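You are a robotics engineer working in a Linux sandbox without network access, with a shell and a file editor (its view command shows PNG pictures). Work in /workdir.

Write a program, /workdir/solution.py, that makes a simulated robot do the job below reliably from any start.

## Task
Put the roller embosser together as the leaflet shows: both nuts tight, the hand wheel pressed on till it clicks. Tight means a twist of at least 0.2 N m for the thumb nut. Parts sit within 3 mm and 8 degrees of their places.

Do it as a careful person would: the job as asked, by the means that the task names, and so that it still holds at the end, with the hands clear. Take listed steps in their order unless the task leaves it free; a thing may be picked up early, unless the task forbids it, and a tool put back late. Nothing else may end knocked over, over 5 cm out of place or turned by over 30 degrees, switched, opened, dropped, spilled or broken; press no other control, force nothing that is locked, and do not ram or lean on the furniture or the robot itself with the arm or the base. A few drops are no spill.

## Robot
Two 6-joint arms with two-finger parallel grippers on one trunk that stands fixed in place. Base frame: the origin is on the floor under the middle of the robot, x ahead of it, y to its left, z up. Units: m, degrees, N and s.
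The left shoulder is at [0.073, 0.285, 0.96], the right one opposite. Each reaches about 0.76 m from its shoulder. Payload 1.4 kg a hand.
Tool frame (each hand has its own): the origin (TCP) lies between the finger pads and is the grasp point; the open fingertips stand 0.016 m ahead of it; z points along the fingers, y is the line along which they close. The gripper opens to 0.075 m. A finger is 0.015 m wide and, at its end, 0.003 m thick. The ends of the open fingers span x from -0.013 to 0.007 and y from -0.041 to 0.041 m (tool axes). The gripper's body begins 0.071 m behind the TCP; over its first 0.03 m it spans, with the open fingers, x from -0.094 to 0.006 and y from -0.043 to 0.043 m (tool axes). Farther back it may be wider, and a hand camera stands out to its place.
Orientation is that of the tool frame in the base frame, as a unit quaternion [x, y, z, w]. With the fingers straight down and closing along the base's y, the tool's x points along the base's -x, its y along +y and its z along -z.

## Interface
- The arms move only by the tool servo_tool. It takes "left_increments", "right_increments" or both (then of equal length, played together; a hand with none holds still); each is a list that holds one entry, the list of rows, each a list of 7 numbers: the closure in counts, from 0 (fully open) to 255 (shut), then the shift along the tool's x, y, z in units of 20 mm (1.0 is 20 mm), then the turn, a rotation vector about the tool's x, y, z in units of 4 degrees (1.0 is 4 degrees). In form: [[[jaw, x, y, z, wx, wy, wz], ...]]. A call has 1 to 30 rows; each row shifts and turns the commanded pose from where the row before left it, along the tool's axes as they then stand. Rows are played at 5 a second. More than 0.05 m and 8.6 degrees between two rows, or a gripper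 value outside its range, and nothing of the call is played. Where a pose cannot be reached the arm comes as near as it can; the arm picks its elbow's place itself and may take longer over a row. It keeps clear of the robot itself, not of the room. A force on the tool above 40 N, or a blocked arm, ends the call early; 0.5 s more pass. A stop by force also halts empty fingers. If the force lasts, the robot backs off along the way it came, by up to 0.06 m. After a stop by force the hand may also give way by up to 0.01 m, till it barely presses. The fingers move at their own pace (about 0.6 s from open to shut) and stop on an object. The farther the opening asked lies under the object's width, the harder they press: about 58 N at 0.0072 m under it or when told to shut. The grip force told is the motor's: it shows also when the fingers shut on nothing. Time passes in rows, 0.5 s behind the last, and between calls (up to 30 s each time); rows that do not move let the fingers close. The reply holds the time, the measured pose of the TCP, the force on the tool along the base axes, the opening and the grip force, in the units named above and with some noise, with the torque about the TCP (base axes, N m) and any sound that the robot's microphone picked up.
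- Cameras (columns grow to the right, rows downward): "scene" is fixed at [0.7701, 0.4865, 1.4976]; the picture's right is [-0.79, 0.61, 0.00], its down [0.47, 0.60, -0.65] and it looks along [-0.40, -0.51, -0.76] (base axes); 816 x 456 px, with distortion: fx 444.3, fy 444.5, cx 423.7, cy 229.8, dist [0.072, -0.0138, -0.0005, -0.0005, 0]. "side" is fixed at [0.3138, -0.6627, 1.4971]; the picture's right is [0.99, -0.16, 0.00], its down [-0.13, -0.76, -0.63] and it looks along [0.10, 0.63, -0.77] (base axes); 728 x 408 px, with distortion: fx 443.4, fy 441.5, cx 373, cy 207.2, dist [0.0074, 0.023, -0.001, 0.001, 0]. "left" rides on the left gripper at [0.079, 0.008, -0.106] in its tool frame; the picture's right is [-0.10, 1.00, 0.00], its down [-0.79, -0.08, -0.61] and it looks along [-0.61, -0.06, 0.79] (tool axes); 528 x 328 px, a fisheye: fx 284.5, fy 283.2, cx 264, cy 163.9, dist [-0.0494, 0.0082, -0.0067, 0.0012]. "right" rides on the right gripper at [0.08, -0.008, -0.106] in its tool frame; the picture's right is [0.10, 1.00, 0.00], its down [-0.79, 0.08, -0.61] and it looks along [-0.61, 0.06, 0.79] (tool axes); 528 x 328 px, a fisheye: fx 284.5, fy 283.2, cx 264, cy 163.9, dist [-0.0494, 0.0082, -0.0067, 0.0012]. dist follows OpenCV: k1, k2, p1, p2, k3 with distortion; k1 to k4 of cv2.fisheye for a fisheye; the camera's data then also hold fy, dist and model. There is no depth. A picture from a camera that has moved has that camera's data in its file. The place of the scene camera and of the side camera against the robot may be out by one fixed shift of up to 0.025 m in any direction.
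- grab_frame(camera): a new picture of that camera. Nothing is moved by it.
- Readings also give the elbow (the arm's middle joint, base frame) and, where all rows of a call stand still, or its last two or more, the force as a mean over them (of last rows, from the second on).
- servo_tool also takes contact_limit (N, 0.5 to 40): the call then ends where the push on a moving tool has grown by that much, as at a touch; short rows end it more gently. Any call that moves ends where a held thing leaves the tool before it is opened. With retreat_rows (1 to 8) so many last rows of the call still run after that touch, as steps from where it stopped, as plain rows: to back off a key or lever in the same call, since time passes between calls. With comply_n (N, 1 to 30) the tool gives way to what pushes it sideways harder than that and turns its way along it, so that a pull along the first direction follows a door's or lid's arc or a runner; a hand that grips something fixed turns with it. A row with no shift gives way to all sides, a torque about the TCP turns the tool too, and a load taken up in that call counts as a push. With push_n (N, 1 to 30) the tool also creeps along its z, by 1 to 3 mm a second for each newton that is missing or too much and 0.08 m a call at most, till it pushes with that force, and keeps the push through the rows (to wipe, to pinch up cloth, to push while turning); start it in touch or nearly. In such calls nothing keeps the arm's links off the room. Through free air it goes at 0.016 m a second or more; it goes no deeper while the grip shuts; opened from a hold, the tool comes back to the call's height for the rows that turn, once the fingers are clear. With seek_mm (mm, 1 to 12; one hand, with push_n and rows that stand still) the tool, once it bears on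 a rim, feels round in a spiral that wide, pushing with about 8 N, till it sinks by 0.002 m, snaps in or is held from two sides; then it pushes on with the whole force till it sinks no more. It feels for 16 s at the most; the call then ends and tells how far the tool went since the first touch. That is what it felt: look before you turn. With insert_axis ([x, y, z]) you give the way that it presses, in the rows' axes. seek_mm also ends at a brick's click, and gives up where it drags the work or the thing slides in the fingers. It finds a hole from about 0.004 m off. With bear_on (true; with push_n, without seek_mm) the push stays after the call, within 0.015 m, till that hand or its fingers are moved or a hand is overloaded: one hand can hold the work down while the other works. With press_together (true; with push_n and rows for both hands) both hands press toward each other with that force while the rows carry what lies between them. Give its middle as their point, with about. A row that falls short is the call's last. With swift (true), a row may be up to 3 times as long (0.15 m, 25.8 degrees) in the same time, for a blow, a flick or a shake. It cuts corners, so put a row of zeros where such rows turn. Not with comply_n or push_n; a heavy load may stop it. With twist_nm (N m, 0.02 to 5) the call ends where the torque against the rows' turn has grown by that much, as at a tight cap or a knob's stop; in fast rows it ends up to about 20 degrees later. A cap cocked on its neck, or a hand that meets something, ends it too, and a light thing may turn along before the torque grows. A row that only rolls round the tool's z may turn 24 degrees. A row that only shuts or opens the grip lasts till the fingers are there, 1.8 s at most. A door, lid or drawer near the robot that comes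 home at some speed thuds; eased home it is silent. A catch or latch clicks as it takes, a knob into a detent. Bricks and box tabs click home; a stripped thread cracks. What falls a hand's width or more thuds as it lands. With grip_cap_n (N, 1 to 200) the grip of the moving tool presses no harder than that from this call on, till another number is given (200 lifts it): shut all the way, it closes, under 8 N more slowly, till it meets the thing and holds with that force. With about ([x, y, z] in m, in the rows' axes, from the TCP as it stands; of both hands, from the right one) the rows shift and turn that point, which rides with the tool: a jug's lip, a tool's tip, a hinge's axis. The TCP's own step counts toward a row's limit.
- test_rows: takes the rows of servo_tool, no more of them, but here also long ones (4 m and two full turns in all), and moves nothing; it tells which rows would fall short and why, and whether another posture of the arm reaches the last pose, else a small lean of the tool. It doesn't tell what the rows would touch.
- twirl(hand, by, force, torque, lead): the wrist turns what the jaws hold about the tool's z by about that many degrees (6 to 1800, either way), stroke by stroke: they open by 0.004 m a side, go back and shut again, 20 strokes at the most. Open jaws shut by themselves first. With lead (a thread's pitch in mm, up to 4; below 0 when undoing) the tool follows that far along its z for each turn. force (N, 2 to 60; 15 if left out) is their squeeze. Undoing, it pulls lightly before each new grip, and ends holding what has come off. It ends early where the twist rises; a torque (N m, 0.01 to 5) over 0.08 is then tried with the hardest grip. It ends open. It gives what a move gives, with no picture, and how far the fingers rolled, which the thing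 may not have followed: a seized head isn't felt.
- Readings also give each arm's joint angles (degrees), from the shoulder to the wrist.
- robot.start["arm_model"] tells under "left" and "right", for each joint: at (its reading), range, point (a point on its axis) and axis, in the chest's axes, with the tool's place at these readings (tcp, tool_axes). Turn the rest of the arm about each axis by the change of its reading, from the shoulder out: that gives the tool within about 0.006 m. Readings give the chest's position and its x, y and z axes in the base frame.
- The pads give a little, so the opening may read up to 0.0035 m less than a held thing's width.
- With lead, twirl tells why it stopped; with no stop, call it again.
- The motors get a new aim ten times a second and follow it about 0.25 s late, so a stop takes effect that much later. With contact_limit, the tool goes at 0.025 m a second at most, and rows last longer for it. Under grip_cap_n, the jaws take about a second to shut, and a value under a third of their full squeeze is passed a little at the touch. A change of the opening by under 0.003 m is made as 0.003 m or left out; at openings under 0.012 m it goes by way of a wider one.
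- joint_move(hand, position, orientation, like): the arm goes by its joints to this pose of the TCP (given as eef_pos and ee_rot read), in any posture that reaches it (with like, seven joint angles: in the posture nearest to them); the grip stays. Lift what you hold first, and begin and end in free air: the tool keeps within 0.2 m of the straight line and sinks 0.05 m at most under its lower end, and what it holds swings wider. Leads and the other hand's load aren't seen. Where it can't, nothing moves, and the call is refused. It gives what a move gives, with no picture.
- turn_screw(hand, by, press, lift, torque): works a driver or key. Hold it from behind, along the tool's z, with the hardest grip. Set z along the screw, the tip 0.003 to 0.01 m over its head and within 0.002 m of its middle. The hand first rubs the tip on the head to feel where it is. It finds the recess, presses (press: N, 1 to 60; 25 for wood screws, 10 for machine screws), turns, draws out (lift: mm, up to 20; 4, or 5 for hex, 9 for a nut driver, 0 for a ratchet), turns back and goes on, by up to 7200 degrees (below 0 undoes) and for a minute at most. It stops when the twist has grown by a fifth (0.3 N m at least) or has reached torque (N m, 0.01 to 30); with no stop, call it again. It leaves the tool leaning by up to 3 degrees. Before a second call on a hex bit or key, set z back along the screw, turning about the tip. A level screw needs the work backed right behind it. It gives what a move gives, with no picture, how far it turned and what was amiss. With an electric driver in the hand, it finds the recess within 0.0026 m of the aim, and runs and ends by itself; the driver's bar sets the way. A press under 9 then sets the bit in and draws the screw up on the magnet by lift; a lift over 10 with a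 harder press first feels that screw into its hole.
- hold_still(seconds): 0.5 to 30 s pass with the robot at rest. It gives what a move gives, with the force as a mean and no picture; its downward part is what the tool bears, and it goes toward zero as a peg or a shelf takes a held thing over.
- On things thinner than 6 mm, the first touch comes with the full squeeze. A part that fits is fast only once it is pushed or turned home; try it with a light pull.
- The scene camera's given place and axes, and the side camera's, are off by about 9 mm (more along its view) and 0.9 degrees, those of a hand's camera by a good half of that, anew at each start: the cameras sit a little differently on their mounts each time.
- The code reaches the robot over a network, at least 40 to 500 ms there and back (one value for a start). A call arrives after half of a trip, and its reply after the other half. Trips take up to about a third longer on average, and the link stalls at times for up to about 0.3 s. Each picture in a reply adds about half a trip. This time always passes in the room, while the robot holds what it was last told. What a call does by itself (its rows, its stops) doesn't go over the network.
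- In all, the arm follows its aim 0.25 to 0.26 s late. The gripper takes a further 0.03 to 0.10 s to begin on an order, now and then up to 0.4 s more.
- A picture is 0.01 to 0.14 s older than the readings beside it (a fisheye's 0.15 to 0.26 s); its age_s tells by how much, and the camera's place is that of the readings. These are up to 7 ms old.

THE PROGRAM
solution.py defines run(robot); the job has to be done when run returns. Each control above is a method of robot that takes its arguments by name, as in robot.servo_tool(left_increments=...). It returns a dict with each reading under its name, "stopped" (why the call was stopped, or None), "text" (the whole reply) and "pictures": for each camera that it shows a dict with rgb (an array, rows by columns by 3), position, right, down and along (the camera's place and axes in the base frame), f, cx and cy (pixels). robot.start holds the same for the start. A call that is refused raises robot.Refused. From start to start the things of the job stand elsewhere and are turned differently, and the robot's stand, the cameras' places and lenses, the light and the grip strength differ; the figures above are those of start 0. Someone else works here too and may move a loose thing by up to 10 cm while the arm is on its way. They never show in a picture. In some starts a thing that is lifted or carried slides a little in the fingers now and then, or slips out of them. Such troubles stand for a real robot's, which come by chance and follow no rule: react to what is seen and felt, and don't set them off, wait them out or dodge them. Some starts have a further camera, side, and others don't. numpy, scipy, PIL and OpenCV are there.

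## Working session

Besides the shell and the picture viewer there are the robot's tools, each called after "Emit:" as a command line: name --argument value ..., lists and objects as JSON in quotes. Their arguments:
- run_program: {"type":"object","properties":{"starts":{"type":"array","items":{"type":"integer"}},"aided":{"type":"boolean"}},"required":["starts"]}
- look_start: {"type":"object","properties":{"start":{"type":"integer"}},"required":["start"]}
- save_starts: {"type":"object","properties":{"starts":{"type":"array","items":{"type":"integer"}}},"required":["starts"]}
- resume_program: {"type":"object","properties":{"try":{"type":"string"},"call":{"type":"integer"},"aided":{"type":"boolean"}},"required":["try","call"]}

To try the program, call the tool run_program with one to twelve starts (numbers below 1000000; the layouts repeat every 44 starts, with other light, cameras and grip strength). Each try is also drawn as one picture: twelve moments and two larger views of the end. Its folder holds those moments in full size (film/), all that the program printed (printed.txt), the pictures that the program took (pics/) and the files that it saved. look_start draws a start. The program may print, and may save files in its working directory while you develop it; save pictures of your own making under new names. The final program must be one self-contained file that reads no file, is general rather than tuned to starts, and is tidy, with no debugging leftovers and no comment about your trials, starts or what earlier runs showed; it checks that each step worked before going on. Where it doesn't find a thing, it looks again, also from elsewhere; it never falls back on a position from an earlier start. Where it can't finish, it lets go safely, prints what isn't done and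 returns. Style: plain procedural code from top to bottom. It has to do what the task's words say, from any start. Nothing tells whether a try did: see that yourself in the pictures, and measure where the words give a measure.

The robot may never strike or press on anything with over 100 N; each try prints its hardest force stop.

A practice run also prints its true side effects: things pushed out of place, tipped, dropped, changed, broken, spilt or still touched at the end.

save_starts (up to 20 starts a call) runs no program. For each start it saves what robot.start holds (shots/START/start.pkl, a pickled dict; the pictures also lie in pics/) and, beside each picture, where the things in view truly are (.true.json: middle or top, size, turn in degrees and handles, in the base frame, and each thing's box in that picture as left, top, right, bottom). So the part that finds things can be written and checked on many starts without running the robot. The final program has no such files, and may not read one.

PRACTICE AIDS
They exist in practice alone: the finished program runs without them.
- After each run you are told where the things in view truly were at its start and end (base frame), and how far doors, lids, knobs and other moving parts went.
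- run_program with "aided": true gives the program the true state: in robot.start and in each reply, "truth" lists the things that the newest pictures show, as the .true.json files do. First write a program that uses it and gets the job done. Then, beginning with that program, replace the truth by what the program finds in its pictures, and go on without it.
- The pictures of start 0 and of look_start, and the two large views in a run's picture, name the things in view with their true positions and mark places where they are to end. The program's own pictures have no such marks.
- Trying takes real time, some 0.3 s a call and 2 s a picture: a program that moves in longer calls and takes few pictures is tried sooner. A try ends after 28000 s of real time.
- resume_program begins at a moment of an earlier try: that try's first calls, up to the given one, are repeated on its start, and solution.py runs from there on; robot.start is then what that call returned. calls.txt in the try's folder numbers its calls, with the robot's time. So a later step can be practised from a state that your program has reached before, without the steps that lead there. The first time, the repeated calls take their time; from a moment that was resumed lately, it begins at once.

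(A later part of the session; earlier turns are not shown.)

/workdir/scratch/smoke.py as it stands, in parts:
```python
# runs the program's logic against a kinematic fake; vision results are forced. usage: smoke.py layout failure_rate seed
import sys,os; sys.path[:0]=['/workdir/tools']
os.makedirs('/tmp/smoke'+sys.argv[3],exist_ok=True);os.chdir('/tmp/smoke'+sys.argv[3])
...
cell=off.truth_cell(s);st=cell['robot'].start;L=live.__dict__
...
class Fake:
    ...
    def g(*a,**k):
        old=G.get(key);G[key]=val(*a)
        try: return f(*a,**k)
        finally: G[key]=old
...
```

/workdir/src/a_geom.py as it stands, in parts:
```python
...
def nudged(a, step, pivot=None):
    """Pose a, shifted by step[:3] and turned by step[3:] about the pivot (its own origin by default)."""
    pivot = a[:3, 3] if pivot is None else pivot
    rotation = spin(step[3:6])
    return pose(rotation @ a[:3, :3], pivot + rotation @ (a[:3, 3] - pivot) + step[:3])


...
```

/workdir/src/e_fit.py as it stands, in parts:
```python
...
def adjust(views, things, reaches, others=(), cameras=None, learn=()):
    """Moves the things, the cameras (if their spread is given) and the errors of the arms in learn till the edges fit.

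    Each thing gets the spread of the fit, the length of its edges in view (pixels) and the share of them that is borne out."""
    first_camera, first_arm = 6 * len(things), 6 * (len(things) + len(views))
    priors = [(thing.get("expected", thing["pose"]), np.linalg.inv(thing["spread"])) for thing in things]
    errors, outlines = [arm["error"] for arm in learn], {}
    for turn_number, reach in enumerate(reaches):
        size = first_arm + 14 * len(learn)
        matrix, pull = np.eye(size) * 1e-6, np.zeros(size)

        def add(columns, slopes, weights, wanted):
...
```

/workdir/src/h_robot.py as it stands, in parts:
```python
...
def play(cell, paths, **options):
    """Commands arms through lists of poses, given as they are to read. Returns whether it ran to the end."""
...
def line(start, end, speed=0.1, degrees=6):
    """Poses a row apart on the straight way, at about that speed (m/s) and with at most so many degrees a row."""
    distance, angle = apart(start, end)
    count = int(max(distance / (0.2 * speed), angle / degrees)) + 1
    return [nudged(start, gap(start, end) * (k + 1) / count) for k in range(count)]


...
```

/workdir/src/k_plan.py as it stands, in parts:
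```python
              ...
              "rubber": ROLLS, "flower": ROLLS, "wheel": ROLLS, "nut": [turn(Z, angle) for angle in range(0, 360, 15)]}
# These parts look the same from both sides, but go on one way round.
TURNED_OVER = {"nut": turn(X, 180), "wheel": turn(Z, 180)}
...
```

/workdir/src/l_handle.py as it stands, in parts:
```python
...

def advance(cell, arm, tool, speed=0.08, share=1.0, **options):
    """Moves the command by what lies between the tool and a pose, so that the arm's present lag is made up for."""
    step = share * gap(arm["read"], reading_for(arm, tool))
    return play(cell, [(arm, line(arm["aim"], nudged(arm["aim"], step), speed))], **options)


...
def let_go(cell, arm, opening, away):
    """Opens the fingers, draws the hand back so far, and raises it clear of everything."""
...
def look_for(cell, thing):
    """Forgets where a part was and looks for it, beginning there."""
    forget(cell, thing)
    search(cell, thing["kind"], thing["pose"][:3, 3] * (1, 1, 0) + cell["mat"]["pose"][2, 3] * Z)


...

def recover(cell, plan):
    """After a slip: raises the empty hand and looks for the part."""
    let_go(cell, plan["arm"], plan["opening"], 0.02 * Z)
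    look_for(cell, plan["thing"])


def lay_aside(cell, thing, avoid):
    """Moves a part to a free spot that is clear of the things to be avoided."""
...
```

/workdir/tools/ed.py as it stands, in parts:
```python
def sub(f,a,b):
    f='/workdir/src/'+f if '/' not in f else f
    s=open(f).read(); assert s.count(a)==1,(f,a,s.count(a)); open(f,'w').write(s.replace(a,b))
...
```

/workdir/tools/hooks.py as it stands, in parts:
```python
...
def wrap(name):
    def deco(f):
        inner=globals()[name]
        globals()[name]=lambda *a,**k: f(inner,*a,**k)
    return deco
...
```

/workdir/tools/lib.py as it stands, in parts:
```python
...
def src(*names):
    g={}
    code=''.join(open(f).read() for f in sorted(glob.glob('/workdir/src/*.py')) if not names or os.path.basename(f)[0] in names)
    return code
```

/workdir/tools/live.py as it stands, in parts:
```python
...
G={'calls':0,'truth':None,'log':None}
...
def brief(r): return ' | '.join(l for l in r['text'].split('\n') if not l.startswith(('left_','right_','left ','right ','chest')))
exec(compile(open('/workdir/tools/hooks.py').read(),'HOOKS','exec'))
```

```bash
cd /workdir; cat src/m_seat.py src/n_check.py
```

```text
# ---------------------------------------------------------------- putting parts into the frame

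# How far a nut slides onto its stud before the thread takes it.
NUT_LEAD_IN = 4 * MM
# Where a part is first held and looked at (mm): so far beside its way in, and so far before it would touch.
FIRST_HOVER = {"feed": (0, -15, 15), "wheel": (0, 0, 40)}
# How far short of its place a part may be let go; the others slide home by themselves once they are guided.
MOST_SHORT = {"bridge": 4 * MM, "feed": 4 * MM, "wheel": 6 * MM}
# Spots at which a part is tried (mm), along and across the camera's line of sight; distances along it are seen less well.
TRIAL_SPOTS = [(0, 0), (1.5, 0), (-1.3, 0), (3, 0), (0.7, 1.3), (0.7, -1.3), (-2.7, 0), (0.4, 0),
               (2.2, 1.3), (2.2, -1.3), (4.4, 0), (-0.8, 1.3), (-0.8, -1.3), (0.7, 2.6), (0.7, -2.6), (1, 0)]


def guide_axes(kind):
    """Two directions across the way on which a part goes in, and the direction that it comes from, in the frame's axes."""
    return np.transpose([Y, Z, X]) if kind == "wheel" else np.eye(3)


def tool_for(cell, arm, place, rise, aside=(0, 0)):
    """The tool pose that has the held part so far off a place given in the frame's own axes."""
    return cell["frame"]["pose"] @ shift(*guide_axes(arm["held"]["kind"]) @ np.r_[aside, rise]) @ place @ inverse(arm["in hand"])


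def offset_now(cell, arm, place):
    """From a place in the frame to the held part, along its guide axes."""
    return (apply(inverse(cell["frame"]["pose"]), arm["held"]["pose"][:3, 3]) - place[:3, 3]) @ guide_axes(arm["held"]["kind"])


def steer(cell, arm, place, shifts, speed=0.04):
    """Takes the command through these shifts along the held part's guide axes. Returns the part's offset after that."""
    axes = cell["frame"]["pose"][:3, :3] @ guide_axes(arm["held"]["kind"])
    aims = [arm["aim"]] + [shift(*axes @ one) @ arm["aim"] for one in shifts]
    play(cell, [(arm, [step for a, b in zip(aims, aims[1:]) for step in line(a, b, speed)])])
    return offset_now(cell, arm, place)


def ring(radius):
    """Shifts that go once round and back to the middle."""
    return [radius * spin(angle * Z) @ X for angle in np.arange(7) * np.pi / 3] + [np.zeros(3)]


def enter(cell, arm, place, entry, aside):
    """Lowers the held part in small steps, keeping it in line, and feels round where it rests. Returns the rise that it gets to."""
    offsets = [offset_now(cell, arm, place)]
    while offsets[-1][2] > entry - 2 * MM and len(offsets) < 14:
        offsets.append(steer(cell, arm, place, [np.r_[0.6 * (aside - offsets[-1][:2]), -3.5 * MM]]))
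        span = 2 if offsets[-1][2] < entry + 4 * MM else 4
        if len(offsets) > span and offsets[-1 - span][2] - offsets[-1][2] < 2 * MM:
            break
    for radius in (4 * MM, 6 * MM):
        if offsets[-1][2] > entry - 2 * MM:
            offsets.append(steer(cell, arm, place, ring(radius)))
    return offsets[-1][2]


def slide_down(cell, arm, place, goal, lean=0.0):
    """Slides the guided part down to a rise, leaning so far along the first guide axis. Returns the rise that it gets to."""
    level = rise = offset_now(cell, arm, place)[2]
    lowest, stalls = goal - (4 if goal > 1.5 * MM else 6) * MM, 0
    while rise > goal + 1.5 * MM and stalls < (2 if rise < goal + 8 * MM else 4):
        step, before = np.array([lean, 0, max(level - 18 * MM, rise - 20 * MM, lowest) - level]), rise
        level, lean = level + step[2], 0.0
        rise = steer(cell, arm, place, [step + aside for aside in ring(stalls * 2.5 * MM)] if stalls else [step], 0.045)[2]
        stalls += before - rise < 1.5 * MM or level <= lowest
    return rise


def slip_past_collar(cell, arm, place, goal):
    """A bearing may land on the collar of the roller under it: then it drags the roller inward and comes down again."""
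    outward, rise = np.sign(place[0, 3]) * X, offset_now(cell, arm, place)[2]
    for attempt in range(3):
        if rise > goal + 3.5 * MM or rise > 3.3 * MM and attempt == 0:
            dragging = [-4 * Z, -4 * Z - 13 * outward, 13 * Z - 4 * outward, 13 * Z + 2 * outward, np.zeros(3)]
            rise = steer(cell, arm, place, np.array(dragging) * MM)[2]
    return rise


def entry_rise(kind, place):
    """The rise over its place at which a part comes level with the top of the posts or pins, or with the end of the stub."""
    if kind == "wheel":
        return 14 * MM
    top = {"bridge": STUD_TOP, "nut": STUD_TOP, "feed": FEED_PIN_TOP}.get(kind, POST_TOP) * MM
    return top - (place[2, 3] - COLLAR if kind in ROLLERS else apply(place, SHAPES[kind]["corners"])[:, 2].min())


def near_hole(arm):
    """The held feed plate's hole that is next to the fingers, in the plate's own axes."""
    return FEED_X * MM * np.sign(inverse(arm["in hand"])[0, 3]) * X


def tipped(arm, place, degrees):
    """The feed plate's place, turned about its near hole so that the far end is up."""
    return place @ nudged(np.eye(4), np.r_[0, 0, 0, np.radians(degrees) * np.cross(Z, unit(near_hole(arm)))], near_hole(arm))


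def swing_onto_pin(cell, arm, place):
    """With the feed plate's near hole on its pin, lowers the far end and swings it to and fro over the other pin."""
    levelling = gap(arm["held"]["pose"], cell["frame"]["pose"] @ tipped(arm, place, -1))[3:]
    pivot = apply(arm["aim"] @ arm["in hand"], near_hole(arm))
    aims = [arm["aim"]] + [nudged(arm["aim"], np.r_[-7 * MM * Z, levelling + np.radians(swing) * Z], pivot) for swing in (0, 3, -3, 2, 0)]
    play(cell, [(arm, [step for a, b in zip(aims, aims[1:]) for step in line(a, b, 0.03, 1.2)])])


def line_up(cell, arm, place, rise, aside=(0, 0)):
    """Brings the held part to rest over its place, looking again after each long correction. Returns whether that is in sight and reach."""
    for _ in range(3):
        view = look_at_frame(cell, arm)
        tool = tool_for(cell, arm, place, rise, aside)
        if not view["frame seen"] or joint_room(arm, tool) < -6:
            return False
        distance, angle = apart(tool_now(arm), tool)
        settle_at(cell, arm, tool, 1.2 * MM, 2)
        if distance < 0.015 and angle < 3:
            break
    return True


def bring_home(cell, arm, place, entry, goal):
    """Takes a part that seems to have found its way in down to a rise. Returns whether it got far enough to be let go."""
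    kind = arm["held"]["kind"]
    over_roller = kind == "double" or kind == "half" and place[2, 3] > 0.05
    far_enough = MOST_SHORT.get(kind, max(goal + 3.5 * MM, entry - 8 * MM))
    if kind == "feed":
        swing_onto_pin(cell, arm, place)
    if slide_down(cell, arm, place, goal, 3 * MM * np.sign(place[0, 3]) * over_roller) < far_enough and over_roller:
        slip_past_collar(cell, arm, place, goal)
    if kind == "wheel":
        look_at_frame(cell, arm)
    return offset_now(cell, arm, place)[2] < far_enough


def feel_way_in(cell, arm, place, entry, goal):
    """Tries the held part at its place and at spots round it, till it is guided and goes home. Returns whether it did."""
    kind, rim = arm["held"]["kind"], entry
    entering = tipped(arm, place, 3) if kind == "feed" else place
    sight = unit((arm["held"]["pose"] - tool_now(arm) @ arm["mount"])[:3, 3] @ cell["frame"]["pose"][:3, :3] @ guide_axes(kind)[:, :2])
    for along, across in TRIAL_SPOTS:
        aside = (along * sight + across * sight[::-1] * (-1, 1)) * MM
        if not line_up(cell, arm, entering, rim + 7 * MM, aside):
            break
        rise = enter(cell, arm, entering, rim, aside)
        if rise < rim - 2 * MM and bring_home(cell, arm, place, entry, goal):
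            return True
        rim = max(entry, min(rise, entry + 3 * MM))
        settle_at(cell, arm, tool_for(cell, arm, entering, rim + 11 * MM), 4 * MM, 2)
        if kind == "nut" and offset_now(cell, arm, place)[2] < rise + 2.5 * MM:
            # It doesn't come up under a light pull, so the thread has taken it.
            steer(cell, arm, place, [-0.015 * Z])
            return True
    return False


def put_in(cell, plan, seat_pose):
    """Puts the held part into its place and lets it go. Returns whether it did."""
    arm, kind = plan["arm"], plan["thing"]["kind"]
    place = seat_pose @ plan["release"]["symmetry"]
    entry, hover = entry_rise(kind, place), np.array(FIRST_HOVER.get(kind, (0, 0, 15))) * MM
    travel(cell, arm, tool_for(cell, arm, place, entry + hover[2], hover[:2]))
    if kind in ROLLERS:
        if not line_up(cell, arm, place, entry + 5 * MM):
            return False
        entry = COLLAR - 2 * MM
        advance(cell, arm, tool_for(cell, arm, place, entry + 14 * MM), 0.05)
    if not feel_way_in(cell, arm, place, entry, {"nut": entry - NUT_LEAD_IN, "wheel": 2 * MM}.get(kind, plan["release"]["rise"])):
        arm["shunned"].append(tool_now(arm))
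        return False
    let_go(cell, arm, plan["release"]["opening"], 0.02 * Z)
    return True


# ---------------------------------------------------------------- checking that a part sits

# In the frame, brass mirrors the pink round it.
COLOURS_IN_FRAME = dict(COLOURS, half=((0.6, -1.1, -0.6), (0.3, 0.3, 0.6)))
# How far (mm) before their places a nut and the hand wheel stand till they are screwed or pressed home.
STARTED_RISES = {"nut": (0.6, 6, 7.3), "wheel": (0.5, 2, 3.5, 5)}


def side_view(cell, arm, thing, earlier):
    """A slanting view of a part in the frame, from a new side that shows well how far in it is."""
    go_to_see(cell, arm, thing, guide_axes(thing["kind"]).T[2:] @ cell["frame"]["pose"][:3, :3].T, earlier)
    return look_at_frame(cell, arm)


def stuck_poses(kind, place, least):
    """Poses in the frame in which a part may have stuck on its way in: level or, if it is long, with one end up."""
    rises = np.arange(least + 3.2 * MM, entry_rise(kind, place) + 4 * MM, 2.5 * MM)
    found = [shift(*rise * guide_axes(kind)[:, 2]) @ place for rise in rises]
    if SHAPES[kind]["radius"] > 0.04:
        span = 2 * (FEED_X if kind == "feed" else SLOT_X) * MM
        found += [shift(z=rise / 2) @ place @ turn(Y, side * np.degrees(rise / span)) for rise in rises[1:] for side in (-1, 1)]
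    return found


def colour_share(views, thing, others):
    """The share of a part's visible surface that has its own colour rather than that of the frame or the mat."""
    shares = [[0.0]]
    for view in views:
        points = apply(thing["pose"], thing["shape"]["skin"])
        pixels = project(view["lens"], apply(inverse(view["camera"]), points))
        facing = (thing["shape"]["normals"] @ thing["pose"][:3, :3].T * unit(view["camera"][:3, 3] - points)).sum(1) > 0.3
        shown = facing & in_picture(view, pixels) & ~hidden(view, points + 0.5 * MM * unit(view["camera"][:3, 3] - points), others + [thing])
        features = sample(colour_features(view), pixels)[shown]
        rivals = 0.3 + bell(features, *COLOURS["mat"]) + bell(features, *COLOURS["frame"])
        shares.append(bell(features, *COLOURS_IN_FRAME[thing["kind"]]) > rivals)
    return np.concatenate(shares).mean()


def fit_in_frame(cell, views, thing, poses):
    """The part's best fit close to one of these poses in the frame, marked with whether the views bear it out."""
    kind, others = thing["kind"], [other for other in cell["things"] if other is not thing]
    spread = spread_of((2 * MM if kind in ROLLERS else 0.6 * MM, 0.6 * MM, 0.5 * MM), 0.8, cell["frame"]["pose"][:3, :3])
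    guesses = [make_thing(kind, cell["frame"]["pose"] @ where, spread) for where in poses]
    for guess in guesses:
        adjust(views, [guess], (3, 2, 2), others)
    best = max(guesses, key=lambda guess: guess["support"])
    coloured = colour_share(views, best, others) > 0.5
    best["there"] = best["support"] > 0.17 and coloured or best["support"] > 0.26 and kind not in SLIDERS
    return best


def note_stuck(cell, thing, where):
    """Notes that a part is in the frame at this pose and has to come out again."""
    thing["seat"], thing["pose"] = {"pose": inverse(cell["frame"]["pose"]) @ where, "stuck": True}, where


def sits(cell, arm, thing, place, started=False):
    """Whether a part is in its place, or just started on its stud or stub. If it isn't, notes where it is stuck, or looks for it."""
    kind, views = thing["kind"], []
    rises = np.array(STARTED_RISES[kind] if started else (0, 1.3)) * MM
    thing["seat"], thing["pose"] = place, cell["frame"]["pose"] @ place["pose"]
    for lead in (0.06, 0.04, 0.0):
        views.append(side_view(cell, arm, thing, views))
        seated = fit_in_frame(cell, views, thing, [shift(*rise * guide_axes(kind)[:, 2]) @ place["pose"] for rise in rises])
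        stuck = fit_in_frame(cell, views, thing, stuck_poses(kind, place["pose"], rises[-1]))
        if seated["there"] and (seated["support"] > stuck["support"] + lead or not stuck["there"]):
            return True
    if stuck["there"]:
        note_stuck(cell, thing, stuck["pose"])
    else:
        look_for(cell, thing)
    return False
```

```bash
cd /workdir; cat src/n_nuts.py src/o_wheel.py src/p_build.py; cat tools/summ.sh tools/ev.sh
```

```text
# ---------------------------------------------------------------- running the thumb nuts down

NUT_OPEN, NUT_HELD, NUT_LOST = 0.043, 0.0215, 0.0222
# A nut goes down a millimetre a turn, and takes about six turns.
NUT_TRAVEL = 6 * MM


def longest_run(good):
    """Start and length of the longest row of true values."""
    edges = np.flatnonzero(np.diff(np.r_[0, good, 0]))
    starts, lengths = edges[::2], edges[1::2] - edges[::2]
    return (starts[lengths.argmax()], lengths.max()) if len(starts) else (0, 0)


def stroke_for(arm, middle):
    """Tool poses 5 degrees apart, clockwise, on the longest turn that the arm can give a nut whose middle is there."""
    best, headings = [], np.arange(0, -720, -5)
    for tilt in (0, 10, -10, 20, -20, 30, -30):
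        leaning = turn(Y, tilt) @ pose(DOWN) @ shift(0.08 * MM * tilt, 0, -14.5 * MM)
        grasp = shift(z=-MM - apply(leaning, FINGER_POINTS[:5])[:, 2].min()) @ leaning
        tools = np.array([shift(*middle) @ turn(Z, angle) @ grasp for angle in headings])
        start, length = longest_run(joint_room(arm, tools) > 4)
        if min(length, 37) > len(best) + 4:
            best = list(tools[start + max(length - 37, 0) // 2:][:min(length, 37)])
    return best


def twist_lag(arm):
    """By how many degrees the hand trails a clockwise command; the wrist gives a degree for about 0.115 N m."""
    return np.degrees(gap(arm["aim"], arm["read"])[5])


def tighten(cell, arm, most):
    """Turns the nut on with the hardest grip till it takes about 0.4 N m, by so many degrees at most. Returns whether it did."""
    set_opening(cell, arm, 0.0)
    start = arm["read"]
    for _ in range(20):
        aim = nudged(arm["aim"], np.r_[np.zeros(5), np.radians(twist_lag(arm) - 7)], apply(arm["aim"], 0.012 * Z))
        if apart(start, aim)[1] > most or not play(cell, [(arm, [aim] * 2)]) or arm["opening"] < 0.018:
            return False
        if twist_lag(arm) > 3.3 and cell["reply"][arm["hand"] + "_wrist_torque"][2] > 0.38:
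            return True
    return False


def run_down(cell, arm, nut, tools):
    """Turns the nut stroke by stroke, quickly for the first five turns, and tightens it. Returns whether it got tight."""
    settle_at(cell, arm, grip_height(nut) @ tools[0], 1.2 * MM)
    stroke = [reading_for(arm, tool) for tool in tools]
    lead, strain, snug = (arm["aim"] - stroke[0])[:3, 3], np.zeros(3), False
    for _ in range(10 * 72 // len(stroke)):
        aims = [shift(*lead + strain * k / len(stroke)) @ reading for k, reading in enumerate(stroke)]
        if snug:
            settle_at(cell, arm, tools[0], 2 * MM, 2)
            if tighten(cell, arm, min(5 * len(stroke), 85)):
                return True
        else:
            arm["asked"] = NUT_HELD
            play(cell, [(arm, [arm["aim"]] + aims[::-4 if nut["turns"] < 5.1 else -2][::-1])], swift=True, twist_nm=0.15)
            if arm["opening"] < NUT_LOST:
                return False
        snug = not snug and (bool(cell["reply"]["stopped"]) or twist_lag(arm) > 2)
        strain += 0.5 * gap(arm["aim"], arm["read"])[:3] * (1, 1, 0)
        here = np.argmin([apart(arm["aim"], aim)[1] for aim in aims])
        nut["turns"] += here / 72
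        arm["asked"] = NUT_OPEN
        play(cell, [(arm, [arm["aim"]] * 2 + aims[:here + 1:4][::-1])], swift=True)
        lead += 0.5 * gap(arm["read"], grip_height(nut) @ stroke[0])[:3]
    return False


def grip_height(nut):
    """The fingers take a nut higher up while it is still high on its stud."""
    return shift(z=0.5 * max(NUT_TRAVEL - nut["turns"] * MM, 0))


def screw_down(cell, nut):
    """Brings a hand over a nut on its stud and screws it down. Returns the arm, and whether the nut got tight."""
    middle = (cell["frame"]["pose"] @ nut["seat"]["pose"])[:3, 3]
    arm, tools = max(((arm, stroke_for(arm, middle)) for arm in cell["arms"]),
                     key=lambda choice: len(choice[1]) - 20 * np.linalg.norm(middle - choice[0]["shoulder"]))
    if len(tools) < 14:
        raise Trouble("a thumb nut is out of reach")
    park(cell, other_arm(cell, arm))
    arm["asked"] = NUT_OPEN
    travel(cell, arm, shift(z=0.022) @ tools[0])
    look_at_frame(cell, arm)
    tools = [shift(*((cell["frame"]["pose"] @ nut["seat"]["pose"])[:3, 3] - middle)) @ tool for tool in tools]
    tight = run_down(cell, arm, nut, tools)
    let_go(cell, arm, NUT_OPEN, 0.02 * Z)
    return arm, tight


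# ---------------------------------------------------------------- pressing the hand wheel home

CLAMP_OPEN = 0.066
CLAMP_BACK = shift(z=-0.022)


def clamp_poses():
    """Tool poses in the frame that have one fingertip behind the post and the other on the face of the hand wheel."""
    found = []
    for tilt, y, z in ((24, 34, 37), (31, 31.5, 42), (40, 29, 43)):
        along = -spin(np.radians(-tilt) * X) @ Z
        found.append(pose(np.transpose([np.cross(-X, along), -X, along]), np.array([92.5, y, z]) * MM - 0.016 * along))
    return np.array(found)


def clamp_costs(cell, where):
    """For each arm and clamping pose, what it costs with the frame at that pose."""
    tools = where @ clamp_poses()
    crowded = [needed_rise(tool @ CLAMP_BACK, CLAMP_OPEN, [STAND], Z, 4 * MM) > 0 for tool in tools]
    return reach_costs(cell, tools) + np.where(crowded, np.inf, 0)


def press_wheel(cell, attempt):
    """Squeezes the hand wheel onto its stub, against the post, in another way at each attempt. Returns whether it has clicked home."""
    costs = clamp_costs(cell, cell["frame"]["pose"])
    if not np.isfinite(costs.min()):
        raise Trouble("the hand wheel can't be reached for pressing")
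    side, choice = np.unravel_index(np.argsort(costs, None)[attempt % (costs < costs.min() + 25).sum()], costs.shape)
    arm, clamp = cell["arms"][side], shift(y=-0.4 * attempt * MM) @ clamp_poses()[choice]
    park(cell, other_arm(cell, arm))
    arm["asked"] = CLAMP_OPEN
    travel(cell, arm, cell["frame"]["pose"] @ shift(z=0.06) @ clamp @ CLAMP_BACK)
    look_at_frame(cell, arm)
    tool = cell["frame"]["pose"] @ clamp
    settle_at(cell, arm, shift(z=0.05) @ tool @ CLAMP_BACK, 1.5 * MM, 2)
    settle_at(cell, arm, tool @ CLAMP_BACK, 1.5 * MM, 2)
    advance(cell, arm, tool, 0.04)
    settle_at(cell, arm, tool, 1.5 * MM, 2)
    set_opening(cell, arm, 0.0)
    if not cell["clicked"]:
        rocking = [nudged(arm["aim"], np.r_[np.zeros(3), np.radians(degrees) * Z], apply(arm["aim"], 0.012 * Z)) for degrees in (2, 4, 0, -2, -4, 0)]
        play(cell, [(arm, rocking)])
    let_go(cell, arm, CLAMP_OPEN, tool[:3, :3] @ CLAMP_BACK[:3, 3])
    return cell["clicked"]


# ---------------------------------------------------------------- the assembly, step by step

def candidates(cell, kind):
    """The parts of a kind that may go in next: one that is stuck on its way in, or else the loose ones."""
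    things = [thing for thing in cell["things"] if thing["kind"] == kind]
    return [thing for thing in things if thing["seat"] and "stuck" in thing["seat"]] or [thing for thing in things if not thing["seat"]]


def next_move(cell, place):
    """The next move that brings a part nearer to this place. Where there is none, looks again, makes room and sets the frame right."""
    for attempt in range(6):
        if not candidates(cell, place["kind"]):
            search(cell, place["kind"])
        things = candidates(cell, place["kind"])
        if not things:
            raise Trouble("no " + place["name"] + " was found")
        plan = plan_move(cell, things, cell["frame"]["pose"] @ place["pose"])
        if plan:
            return plan
        if attempt == 3:
            bring_frame(cell)
        elif attempt < 5:
            (look_for if attempt in (0, 2) else make_room)(cell, things[0])
    raise Trouble("the " + place["name"] + " can't be taken where it lies")


def make_move(cell, plan, place):
    """Takes the part, and lays it down anew or puts it in. Returns whether it may now be in its place."""
    arm, thing = plan["arm"], plan["thing"]
    try:
        if not pick_up(cell, plan):
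            return bool(thing["seat"])
        if plan["final"] and put_in(cell, plan, place["pose"]):
            return True
        set_down(cell, arm, None if plan["final"] else plan["release"])
    except Slip:
        let_go(cell, arm, plan["opening"], 0.02 * Z)
        if np.linalg.norm((thing["pose"] - cell["frame"]["pose"] @ place["pose"])[:2, 3]) < 0.03:
            return True
        look_for(cell, thing)
        return False
    if plan["final"]:
        find_frame(cell)
        bring_frame(cell)
    return False


def make_tight(cell, arm, nut, place):
    """Screws a nut down till it is tight and seen to be down. Returns False if it is not on its stud or has to come off again."""
    if not sits(cell, arm, nut, place, True):
        return False
    nut["turns"] = 0.0
    for _ in range(6):
        arm, tight = screw_down(cell, nut)
        down = sits(cell, arm, nut, place)
        if down and tight:
            return True
        if not among(nut, cell["things"]):
            return False
        if down and nut["turns"] > 12:
            # A nut that spins freely on the bridge is upside down.
            note_stuck(cell, nut, nut["pose"] @ TURNED_OVER["nut"])
            return False
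        nut["seat"] = place
    raise Trouble("a thumb nut did not get tight")


def make_click(cell, arm, wheel, place):
    """Presses the hand wheel till it is heard to click. Returns False if it is not on its stub."""
    wheel["seat"], wheel["pose"] = place, cell["frame"]["pose"] @ place["pose"]
    for attempt in range(8):
        if attempt in (2, 5) and not sits(cell, arm, wheel, place, True):
            return False
        if cell["clicked"] or press_wheel(cell, attempt):
            return True
    raise Trouble("the hand wheel did not click home")


def fit_part(cell, place):
    """Brings a part to its place in the frame and makes sure of it there, beginning anew after a mishap."""
    make_sure = {"nut": make_tight, "wheel": make_click}.get(place["kind"], sits)
    for arm in cell["arms"]:
        arm["shunned"] = []
    for _ in range(16):
        plan, cell["clicked"] = next_move(cell, place), False
        if make_move(cell, plan, place) and make_sure(cell, plan["arm"], plan["thing"], place):
            return
    raise Trouble("the " + place["name"] + " did not go in")


def clear_hands(cell):
    """Lays down what a hand still holds, and takes both hands away from the work."""
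    for arm in cell["arms"]:
        try:
            if arm["held"]:
                set_down(cell, arm)
        except Slip:
            let_go(cell, arm, arm["way back"]["opening"], 0.02 * Z)
        park(cell, arm)


def run(robot):
    cell, done = make_cell(robot), 0
    try:
        survey(cell)
        bring_frame(cell)
        for place in SEATS:
            fit_part(cell, place)
            done += 1
    except (Trouble, robot.Refused) as trouble:
        print("Stopped:", trouble)
        print("Not done:", ", ".join(place["name"] for place in SEATS[done:]))
    if cell["mat"]:
        clear_hands(cell)
#!/bin/bash
# one-line events of a run's logs
for d in runs/$1_start*; do echo "== $d $(grep END $d/log.txt)"; grep -E "DROPPED|FORGET|MAKE ROOM|PLAN.*None|SEARCH|FAILED|SLIP|NOT SIT|STOPPED|take False|hover False|put_in False|home False|SCREWED|PRESSED|SET DOWN|Traceback|NOTE|HEARD|missing \['" $d/log.txt | grep -v "torque grew\|twist\|turn has grown" | cut -c1-${2:-130}; done
#!/bin/bash
# ev.sh DIR FROM_PATTERN [N]
grep -v '   r[0-9]' runs/$1/log.txt | grep -v ' lag \|stops so far\|SAVED' | awk "/$2/,0" | head -${3:-60} | cut -c1-${4:-165}
```

```bash
cd /workdir; cat tools/hooks.py; grep -n '"match"\|"moves"\|"fit spread"\|\["support"\]\|"expected"' src/*.py | cut -c1-170; python -m pyflakes --version 2>&1 | head -1; cat tools/ed.py; head -c 600 runs/041_start704/calls.txt; ls runs/041_start704 | head -30
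```

```text
# wraps the program's functions with logging; exec'd in live's namespace
import time as _t, traceback as _tb
def wrap(name):
    def deco(f):
        inner=globals()[name]
        globals()[name]=lambda *a,**k: f(inner,*a,**k)
    return deco
def now(cell): return 't=%.0f'%cell['reply']['time_s']
def keep(cell,view,name):
    things=[{k:v for k,v in t.items() if k!='shape'} for t in cell['things']]
    arm=view['arm'];held=[i for i,t in enumerate(cell['things']) if t is arm['held']]
    a={k:v for k,v in arm.items() if k!='held'}
    pickle.dump(dict(view=raw(view),arm=a,held=held,things=things,mat=cell['mat']['pose'],truth=G['truth']),open(f"{G['calls']:03d}_{name}.view",'wb'))
def true_near(kind,place,r=25):
    try: return [(p-place[:3,3]*1000,a) for p,a,*b in true_in_frame(kind) if np.linalg.norm(p[:2]-place[:2,3]*1000)<r and abs(p[2]-place[2,3]*1000-35)<45]
    except Exception: return None
@wrap('survey')
def _(f,cell):
    f(cell);log('SURVEY',now(cell),' '.join('%s%.0f'%(t['kind'][:3],100*t['support']) for t in cell['things']),'missing',[k for k in COUNTS if missing(cell,k)]);save(cell,'surveyed')
@wrap('search')
def _(f,cell,kind,near=None):
    log('SEARCH',kind,near,now(cell));save(cell,'search%d'%G['calls']) if 'frame' in cell else 0;f(cell,kind,near);log('SEARCHED',kind,missing(cell,kind),now(cell),[((t['pose'][:3,3]*1000).round(),round(angle_between(t['pose'][:3,2],Z))) for t in cell['things'][-1:]],'true',[x for x in truly(kind) if near is None or np.linalg.norm(x[0][:2]-near[:2]*1000)<150])
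@wrap('bring_frame')
def _(f,cell):
    f(cell);log('FRAME AT',cell['frame']['pose'][:3,3]*1000,heading(cell['frame']['pose'][:3,0]),now(cell));save(cell,'placed')
@wrap('drag')
def _(f,cell,plan):
    log('DRAG',plan['arm']['hand'],len(plan['path']),plan['width'],gap(cell['frame']['pose'],plan['path'][-1])*U);G['loud']=1;f(cell,plan);G['loud']=0;log('dragged, short by',gap(cell['frame']['pose'],plan['path'][-1])*U)
@wrap('fit_frame')
def _(f,cell,view,doubt):
    b=cell['frame']['pose'];r=f(cell,view,doubt);log('fit_frame',r,gap(b,cell['frame']['pose'])*U);shot(cell,view,'frame');return r
DROP={}
def fake_slip(cell,arm,readings):
    """practice only: lets the held part fall after G['drop_in'] rows"""
    rows=[s for a,b in zip([arm['aim']]+readings,readings) for s in line(a,b,.24,8.4)];n=G['drop_in']
    if n>=len(rows): G['drop_in']-=len(rows);return
    G['drop_in']=None;rows=(rows+rows[-1:])[:n+2];r=rows_through(arm,rows)
    for row in r[n:]: row[0]=float(255*(1-(arm['width']+.014)/.075))
    take_in(cell,cell['robot'].servo_tool(**{arm['hand']+'_increments':[r]}));arm['aim']=rows[-1]
    log('DROPPED',arm['held']['kind'],'at',arm['held']['pose'][:3,3]*1000);G['dropped']=arm['held']['kind'];arm['held']=None
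    raise Slip()
def truly(kind): return [((np.array(t['centre'])*1000).round(),t['tilt']) for t in G['truth'] or [] if NAME.get(t['name'])==kind]
@wrap('play')
def _(f,cell,paths,**k):
    if G.get('drop_in') is not None and paths[0][0]['held']: fake_slip(cell,*paths[0])
    try: r=f(cell,paths,**k)
    except Slip: state(cell,paths[0][0],'SLIP');raise
    if G.get('loud') or not r: state(cell,paths[0][0],'      ')
    return r
@wrap('plan_move')
def _(f,cell,things,where):
    t=_t.process_time();p=f(cell,things,where)
    log('PLAN',things[0]['kind'],now(cell),'cpu %.1f'%(_t.process_time()-t),p and '%s cost %.0f moves %d rise %.1f open %.0f w %.0f skew %.0f'%(p['arm']['hand'],p['cost'],p['moves'],p['release']['rise']*1000,p['opening']*1000,p['width']*1000,apart(p['skew'],np.eye(4))[1]));return p
@wrap('lay_aside')
def _(f,cell,thing,avoid): log('ASIDE',thing['kind']);f(cell,thing,avoid)
@wrap('refit')
def _(f,cell,view,thing):
    b=thing['pose'];r=f(cell,view,thing);log('hover',r,'%.2f'%thing['support'],gap(b,thing['pose'])*U,'match %.2f'%view['match'],'beyond',view['arm']['beyond']*U);shot(cell,view,'hover_'+thing['kind']);keep(cell,view,'hover_'+thing['kind']);return r
@wrap('take')
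def _(f,cell,plan):
    if G.get('may_drop') and np.random.random()<DROP.get(plan['thing']['kind'],0): G['drop_in']=int(np.random.randint(1,11));G['may_drop']=0
    r=f(cell,plan);a=plan['arm'];log('take',r,'w %.1f'%(a['opening']*1000),r and gap(inverse(plan['grasp']),a['in hand'])*U);return r
@wrap('set_down')
def _(f,cell,*a): log('SET DOWN');f(cell,*a)
@wrap('travel')
def _(f,cell,arm,tool,rest=1):
    r=f(cell,arm,tool,rest);G['drop_in']=None
    if not r: log('TRAVEL FAILED',arm['hand'],gap(tool_now(arm),tool)*U)
    return r
@wrap('look_at_frame')
def _(f,cell,arm,*a):
    b=cell['frame']['pose'];v=f(cell,arm,*a);t=arm['held'];s='look F%.2f'%cell['frame']['support'];name=G.get('tag') or (t['kind'] if t else 'look')
    shot(cell,v,name);keep(cell,v,name);d=gap(b,cell['frame']['pose'])*U
    if t and G.get('place') is not None:
        place=G['place'];log(s,d[[0,1,5]],'P%.2f/%.0f'%(t['support'],t['seen']),'slip',gap(arm['as taken'],arm['in hand'])*U,'at',gap(place,inverse(cell['frame']['pose'])@t['pose'])*U,'true',(true_near(t['kind'],place) or [])[-1:])
    else: log(s,d[[0,1,5]])
    return v
@wrap('put_in')
def _(f,cell,plan,seat_pose,*a):
    G['place']=seat_pose@plan['release']['symmetry'];r=f(cell,plan,seat_pose,*a);G['place']=None;log('put_in',r);return r
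@wrap('steer')
def _(f,cell,arm,place,shifts,*a):
    r=f(cell,arm,place,shifts,*a);log('   r%d %5.1f'%(len(shifts),shifts[-1][2]*1000),gap(place,inverse(cell['frame']['pose'])@arm['held']['pose'])*U,cell['reply'][arm['hand']+'_wrist_force']);return r
for _n in ('enter','slide_down','slip_past_collar'):
    def _w(f,*a,_n=_n):
        r=f(*a);log(' ',_n,'%.1f -> %.1f'%(a[3]*1000,r*1000));return r
    wrap(_n)(_w)
@wrap('side_view')
def _(f,cell,arm,thing,*a):
    G['tag']='check_'+thing['kind'];v=f(cell,arm,thing,*a);G['tag']=None;log('CHECK true',true_near(thing['kind'],thing['seat']['pose']));return v
@wrap('fit_in_frame')
def _(f,cell,views,thing,poses):
    g=f(cell,views,thing,poses);log('  fit',g['there'],'%.2f c%.2f'%(g['support'],colour_share(views,g,[o for o in cell['things'] if o is not thing])),gap(thing['seat']['pose'],inverse(cell['frame']['pose'])@g['pose'])*U);return g
@wrap('sits')
def _(f,*a):
    r=f(*a)
    if not r: log('DOES NOT SIT')
    return r
@wrap('bring_home')
def _(f,cell,arm,place,*a):
    r=f(cell,arm,place,*a);log('  home',r,offset_now(cell,arm,place)*1000);return r
@wrap('swing_onto_pin')
def _(f,cell,arm,place):
    f(cell,arm,place);log('  swung',gap(place,inverse(cell['frame']['pose'])@arm['held']['pose'])*U)
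@wrap('tighten')
def _(f,*a):
    r=f(*a);log('  tighten',r);return r
@wrap('screw_down')
def _(f,cell,nut,*a):
    save(cell,'nut%d'%G['calls']);G['loud']=1;r=f(cell,nut,*a);G['loud']=0;log('SCREWED',r[1],'%.1f'%nut['turns'],now(cell));return r
@wrap('press_wheel')
def _(f,cell,n):
    save(cell,'wheel%d'%G['calls']);G['loud']=1;r=f(cell,n);G['loud']=0;log('PRESSED',r,now(cell));return r
@wrap('fit_part')
def _(f,cell,place):
    k=[i for i,s in enumerate(SEATS) if s is place or s['name']==place['name'] and np.allclose(s['pose'],place['pose'])][0]
    G['may_drop']=1;log('==== SEAT',k,place['name'],now(cell));f(cell,place);save(cell,'s%d'%k)
@wrap('run')
def _(f,robot):
    try: f(Proxy(robot))
    except Exception: t=[l for l in _tb.format_exc().split('\n') if 'SRC' in l or l[:1]!=' '];log('\n'.join(t));print('\n'.join(t[-4:]))
    log('END t=%.0f cpu %.0f'%(G['last']['time_s'] if 'time_s' in G['last'] else -1,_t.process_time()))
@wrap('take_in')
def _(f,cell,reply):
    r=f(cell,reply)
    if G.get('moves') is None: G['moves']=open('moves.txt','w')
    for a in cell['arms']:
        if 'aim' in a and (apart(a['read'],a.get('_last',np.eye(4)))[0]>.0005 or abs(a['opening']-a.get('_w',0))>.001):
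            print(f"[{G['calls']}]",a['hand'][0],(a['read'][:3,3]*1000).round(1),'tilt %.0f'%angle_between(a['read'][:3,2],-Z),'F',reply[a['hand']+'_wrist_force'],'w %.1f'%(1000*a['opening']),file=G['moves'],flush=True)
        a['_last'],a['_w']=a['read'],a['opening']
    return r
@wrap('forget')
def _(f,cell,thing): log('FORGET',thing['kind'],thing['pose'][:3,3]*1000);f(cell,thing)
@wrap('make_room')
def _(f,cell,thing): log('MAKE ROOM');save(cell,'room%d'%G['calls']);f(cell,thing)
src/e_fit.py:69:    priors = [(thing.get("expected", thing["pose"]), np.linalg.inv(thing["spread"])) for thing in things]
src/e_fit.py:96:            thing["seen"], thing["support"] = lengths, borne / lengths
src/e_fit.py:110:            thing["fit spread"] = spreads[6 * j:6 * j + 6, 6 * j:6 * j + 6]
src/g_detect.py:210:    return thing["seen"] * (thing["support"] - 0.24)
src/g_detect.py:237:    support, distinct = thing["support"] / LEAST_SUPPORT[thing["kind"]], thing["distinct"]
src/j_survey.py:59:        match = sum(thing["seen"] * thing["support"] for thing in copies) / sum(thing["seen"] for thing in copies)
src/j_survey.py:64:    view["match"], view["camera"], copies = best
src/j_survey.py:189:        if guess["seen"] > 150 and guess["support"] < 0.8 * LEAST_SUPPORT[thing["kind"]]:
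src/k_plan.py:263:            return {"cost": cost, "moves": len(moves), "thing": thing, "arm": cell["arms"][arm], "final": there["role"] == "seat", "release": release,
src/l_handle.py:32:    if (thing["unsure"] or max(guess["support"] for guess in guesses) < LEAST_SUPPORT[kind] + 0.12) and SHAPES[kind]["radius"] < 0.04:
src/l_handle.py:42:    thing.update(pose=best["pose"], support=best["support"], unsure=False)
src/l_handle.py:142:        guess["expected"] = tool @ arm["as taken"]
src/l_handle.py:151:    arm["held"].update(pose=tool @ arm["in hand"], support=best["support"], seen=best["seen"])
src/l_handle.py:224:    view["frame seen"] = frame["support"] > LEAST_SUPPORT["frame"] or frame["seen"] < 150
src/l_handle.py:225:    cell["frame"]["support"] = frame["support"]
src/m_frame.py:112:    if guess["support"] > LEAST_SUPPORT["frame"]:
src/m_frame.py:114:    return guess["support"] > LEAST_SUPPORT["frame"]
src/n_check.py:48:    best = max(guesses, key=lambda guess: guess["support"])
src/n_check.py:50:    best["there"] = best["support"] > 0.17 and coloured or best["support"] > 0.26 and kind not in SLIDERS
src/n_check.py:68:        if seated["there"] and (seated["support"] > stuck["support"] + lead or not stuck["there"]):
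python3.13: No module named pyflakes
def sub(f,a,b):
    f='/workdir/src/'+f if '/' not in f else f
    s=open(f).read(); assert s.count(a)==1,(f,a,s.count(a)); open(f,'w').write(s.replace(a,b))
def redef(f,name,new):
    """replace the top-level function `name`"""
    import re
    f='/workdir/src/'+f if '/' not in f else f
    s=open(f).read(); m=re.search(r'^def '+name+r'\(.*?(?=\n\n\n|\Z)',s,re.S|re.M); assert m,name
    end='\n' if m.end()==len(s) else ''
    open(f,'w').write(s[:m.start()]+new.strip('\n')+end+s[m.end():])
1 2.9 s servo_tool
2 3.2 s grab_frame
3 3.6 s grab_frame
4 6.6 s servo_tool
5 6.9 s grab_frame
6 9.0 s servo_tool
7 9.3 s grab_frame
8 11.8 s servo_tool
9 12.1 s grab_frame
10 14.2 s servo_tool
11 14.5 s grab_frame
12 17.4 s servo_tool
13 20.4 s servo_tool
14 20.7 s grab_frame
15 23.0 s servo_tool
16 23.3 s grab_frame
17 25.4 s servo_tool
18 25.7 s grab_frame
19 28.2 s servo_tool
20 28.5 s grab_frame
21 30.4 s servo_tool
22 30.7 s grab_frame
23 32.6 s servo_tool
24 32.8 s grab_frame
25 57.8 s servo_tool
26 58.0 s grab_frame
27 62.2 s servo_tool
28 62.5 s grab_frame
29 63.8 s servo_tool
30 65.4028_look.jpg
028_look.view
040_frame.jpg
042_hover_half.jpg
042_hover_half.view
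048_half.jpg
048_half.view
060_check_half.jpg
060_check_half.view
062_hover_half.jpg
062_hover_half.view
070_half.jpg
070_half.view
073_half.jpg
073_half.view
086_check_half.jpg
086_check_half.view
089_hover_rubber.jpg
089_hover_rubber.view
096_rubber.jpg
096_rubber.view
1002_half.jpg
1002_half.view
100_rubber.jpg
100_rubber.view
1014_check_half.jpg
1014_check_half.view
1017_hover_pad.jpg
1017_hover_pad.view
1023_pad.jpg
```

```bash
cd /workdir; cp -r src scratch/src_bak9; cat > scratch/e50.py <<'EOF'
import sys; sys.path.insert(0,'/workdir/tools')
from ed import *
sub('e_fit.py','''            thing["fit spread"] = spreads[6 * j:6 * j + 6, 6 * j:6 * j + 6]
''','')
sub('e_fit.py','Each thing gets the spread of the fit, the length of its edges in view (pixels) and the share of them that is borne out.','Each thing gets the length of its edges in view (pixels) and the share of them that is borne out.')
sub('j_survey.py','view["match"], view["camera"], copies = best','_, view["camera"], copies = best')
sub('k_plan.py','"cost": cost, "moves": len(moves), "thing"','"cost": cost, "thing"')
sub('k_plan.py','# These parts look the same from both sides, but go on one way round.','# These parts look the same from both sides. They go on the way round that they lie: a nut threads on from one side only.')
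sub('l_handle.py','thing.update(pose=best["pose"], support=best["support"], unsure=False)','thing.update(pose=best["pose"], unsure=False)')
sub('l_handle.py','arm["held"].update(pose=tool @ arm["in hand"], support=best["support"], seen=best["seen"])','arm["held"]["pose"] = tool @ arm["in hand"]')
sub('l_handle.py','''    cell["frame"]["support"] = frame["support"]
''','')
sub('l_handle.py','speed=0.08, share=1.0, **options):','speed=0.08, share=1.0):')
sub('l_handle.py','''    return play(cell, [(arm, line(arm["aim"], nudged(arm["aim"], step), speed))], **options)''','''    play(cell, [(arm, line(arm["aim"], nudged(arm["aim"], step), speed))])''')
sub('l_handle.py','''def recover(cell, plan):
    """After a slip: raises the empty hand and looks for the part."""
    let_go(cell, plan["arm"], plan["opening"], 0.02 * Z)
    look_for(cell, plan["thing"])


''','')
sub('l_handle.py','''            recover(cell, plan)
''','''            let_go(cell, plan["arm"], plan["opening"], 0.02 * Z)
            look_for(cell, thing)
''')
H='/workdir/tools/hooks.py'
sub(H,"@wrap('survey')","""@wrap('adjust')
def _(f,views,things,*a,**k):
    f(views,things,*a,**k);G['adj']=(G.get('adj',[])+[things])[-2:]
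@wrap('appraise')
def _(f,views,thing,others): f(views,thing,others);G['appraised']=thing
@wrap('fit_camera')
def _(f,view,*a):
    c=f(view,*a);view['match']=sum(t['seen']*t['support'] for t in c)/sum(t['seen'] for t in c);return c
@wrap('cheapest_way')
def _(f,*a):
    r=f(*a);G['nmoves']=len(r[1]);return r
@wrap('first_move')
def _(f,*a):
    r=f(*a)
    if r: r['moves']=G['nmoves']
    return r
@wrap('survey')""")
sub(H,"'%.2f'%thing['support'],gap(b","'%.2f'%G['appraised']['support'],gap(b")
sub(H,"s='look F%.2f'%cell['frame']['support']","s='look F%.2f'%v['match']")
sub(H,"'P%.2f/%.0f'%(t['support'],t['seen'])","'P%.2f,%.2f/%.0f'%(G['adj'][0][0]['support'],G['adj'][1][0]['support'],G['adj'][0][0]['seen'])")
EOF
python scratch/e50.py
cat > tools/lint.py <<'EOF'
import ast,sys,re,builtins
sys.path.insert(0,'/workdir/tools')
from lib import src
code=src();tree=ast.parse(code)
loads={n.id for n in ast.walk(tree) if isinstance(n,ast.Name) and isinstance(n.ctx,ast.Load)}
top=[]
for n in tree.body:
    if isinstance(n,(ast.FunctionDef,ast.ClassDef)): top.append(n.name)
    elif isinstance(n,ast.Assign): top+=[m.id for t in n.targets for m in ast.walk(t) if isinstance(m,ast.Name)]
    elif isinstance(n,(ast.Import,ast.ImportFrom)): top+=[(a.asname or a.name) for a in n.names]
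print('unused top',[t for t in top if t not in loads]);print('twice',{t for t in top if top.count(t)>1})
for f in tree.body:
    if isinstance(f,ast.FunctionDef):
        st={n.id for n in ast.walk(f) if isinstance(n,ast.Name) and isinstance(n.ctx,ast.Store)}|{a.arg for g in ast.walk(f) if isinstance(g,(ast.FunctionDef,ast.Lambda)) for a in g.args.args+([g.args.kwarg] if g.args.kwarg else [])}
        st|={g.name for g in ast.walk(f) if isinstance(g,(ast.FunctionDef,ast.ExceptHandler)) and g is not f and g.name}
        ld={n.id for n in ast.walk(f) if isinstance(n,ast.Name) and isinstance(n.ctx,ast.Load)}
        un=st-ld-{'_'};undef=ld-st-set(top)-set(dir(builtins));sh=(st&set(top))
        if un or undef or sh: print(f.name,'unused',un or '','undefined',undef or '','shadows',sh or '')
keys={}
for n in ast.walk(tree):
    if isinstance(n,ast.Constant) and isinstance(n.value,str) and len(n.value)<18: keys[n.value]=keys.get(n.value,0)+1
print('strings once',[k for k,c in keys.items() if c==1])
print('lines',code.count('\n'),'longest',max(map(len,code.split('\n'))),'>140:',sum(len(l)>140 for l in code.split('\n')))
EOF
python tools/lint.py; cat scratch/smoke.py | head -60
```

```text
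unused top ['run']
twice set()
make_shape unused  undefined  shadows {'line', 'ring'}
finger_edges unused  undefined  shadows {'line'}
patch unused  undefined {'boxes'} shadows 
make_grasps unused  undefined  shadows {'from_above'}
rise_past unused  undefined  shadows {'enter'}
station unused  undefined  shadows {'skew'}
make_room unused  undefined  shadows {'pair'}
stroke_for unused  undefined  shadows {'leaning'}
strings once ['nij,nj->ni', 'position', 'ni,nij->nj', 'swift', 'feed plate', 'hand wheel', ' did not go in', '_grip_width', '_increments', 'point', 'thumb nut', 'vi,gij,vj->vg', 'Stopped:', 'Not done:', 'down', 'along', 'ij', 'text', 'snap', 'click', '_eef_pos', 'ZY', 'spring pad', 'top bridge', ' was found', 'ZYX', 'left the tool', 'arm_model', 'chest position', 'no ', ', ', '_finger_force', '_wrist_torque', '_ee_rot', 'double bearing', 'flower roller', 'rubber roller']
lines 2727 longest 162 >140: 23
# runs the program's logic against a kinematic fake; vision results are forced. usage: smoke.py layout failure_rate seed
import sys,os; sys.path[:0]=['/workdir/tools']
os.makedirs('/tmp/smoke'+sys.argv[3],exist_ok=True);os.chdir('/tmp/smoke'+sys.argv[3])
import live
from live import *
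import off,random
s,P,seed=int(sys.argv[1]),float(sys.argv[2]),int(sys.argv[3]);random.seed(seed)
cell=off.truth_cell(s);st=cell['robot'].start;L=live.__dict__
for a in cell['arms']: a['white']=np.array([200.,200,200])
for t in cell['things']: t['support']=.5
bad=lambda w=1: random.random()<P*w
class Fake:
    Refused=RuntimeError;start=st
    def __init__(s): s.p={a['hand']:a['read'] for a in cell['arms']};s.w={'left':.075,'right':.075};s.t=0;s.n=0
    def rep(s,stopped=None,text=''):
        r=dict(text=text,stopped=stopped,time_s=s.t)
        for h,p in s.p.items(): r.update({h+'_eef_pos':p[:3,3],h+'_ee_rot':Rotation.from_matrix(p[:3,:3]).as_quat(),h+'_grip_width':s.w[h],h+'_finger_force':50,h+'_wrist_force':[0,0,0],h+'_wrist_torque':[0,0,.4]})
        return r
    def servo_tool(s,**k):
        stop=None
        for a in cell['arms']:
            h=a['hand']
            for row in k.get(h+'_increments',[[]])[0]:
                assert len(row)==7 and np.isfinite(row).all()
                f=3 if k.get('swift') else 1
                assert np.linalg.norm(row[1:4])*.02<=.05*f and np.linalg.norm(row[4:])*4<=8.6*f,row
                s.p[h]=s.p[h]@pose(spin(np.radians(4*np.array(row[4:]))),.02*np.array(row[1:4]));s.t+=.2
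                s.w[h]=max(.075*(1-row[0]/255),(G.get('w') or 0)*(0 if bad(.004) else 1))
        if 'twist_nm' in k: s.n+=1;stop='twist' if s.n%5==0 else None
        return s.rep(stop,'heard: snap' if G.get('press') and not bad() else '')
    def grab_frame(s,camera):
        a=cell['arms'][camera=='right'];c=s.p[camera]@a['given mount']
        return {'text':'','pictures':{camera:dict(st['pictures'][camera],right=c[:3,0],down=c[:3,1],along=c[:3,2],position=c[:3,3])}}
L['shot']=L['keep']=L['save']=lambda *a,**k:None
L['search_step']=lambda *a,**k:np.zeros(6)
def adjust_(views,things,*a,**k):
    for t in things: t['support']=.05 if bad(.3) else .6-30*(np.linalg.norm(t['pose'][:3,3]-(cell['frame']['pose']@G['S']['pose'])[:3,3])*G['fit'] if G.get('fit') else 0);t['seen']=300;t['colour']=0
L['adjust']=adjust_;L['colour_share']=lambda *a:1.
L['settle']=lambda c,v,g,*a,**k:adjust_(v,[g])
L['appraise']=lambda v,t,o:t.update(distinct=t['support']-.25,bare=0)
L['fit_at']=lambda *a,**k:None;L['with_groove']=lambda v,a,b:b
def survey_(c): pass
L['survey']=survey_;L['make_cell']=lambda r:(cell.update(robot=r),take_in(cell,F.rep()),cell)[2]
spare=[make_thing(t['kind'],t['pose']) for t in cell['things']]
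def find_parts_(c,v,kind,n=0):
    if missing(c,kind) and not bad():
        o=[t for t in spare if t['kind']==kind and not any(overlap(t,u) for u in c['things'])]
        if o: c['things'].append(make_thing(kind,o[0]['pose']))
L['find_parts']=find_parts_
def flag(name,key,val):
    f=L[name]
    def g(*a,**k):
        old=G.get(key);G[key]=val(*a)
        try: return f(*a,**k)
        finally: G[key]=old
    L[name]=g
flag('make_move','w',lambda c,p,*a:p['width']);flag('drag','w',lambda c,p:p['width']);flag('screw_down','w',lambda *a:.026);flag('press_wheel','press',lambda *a:1)
flag('fit_part','S',lambda c,p:p);flag('fit_in_frame','fit',lambda *a:1);flag('lay_aside','w',lambda *a:.019)
f0=L['pick_up']
def pick_(c,p): G['w']=p['width'];return f0(c,p)
```

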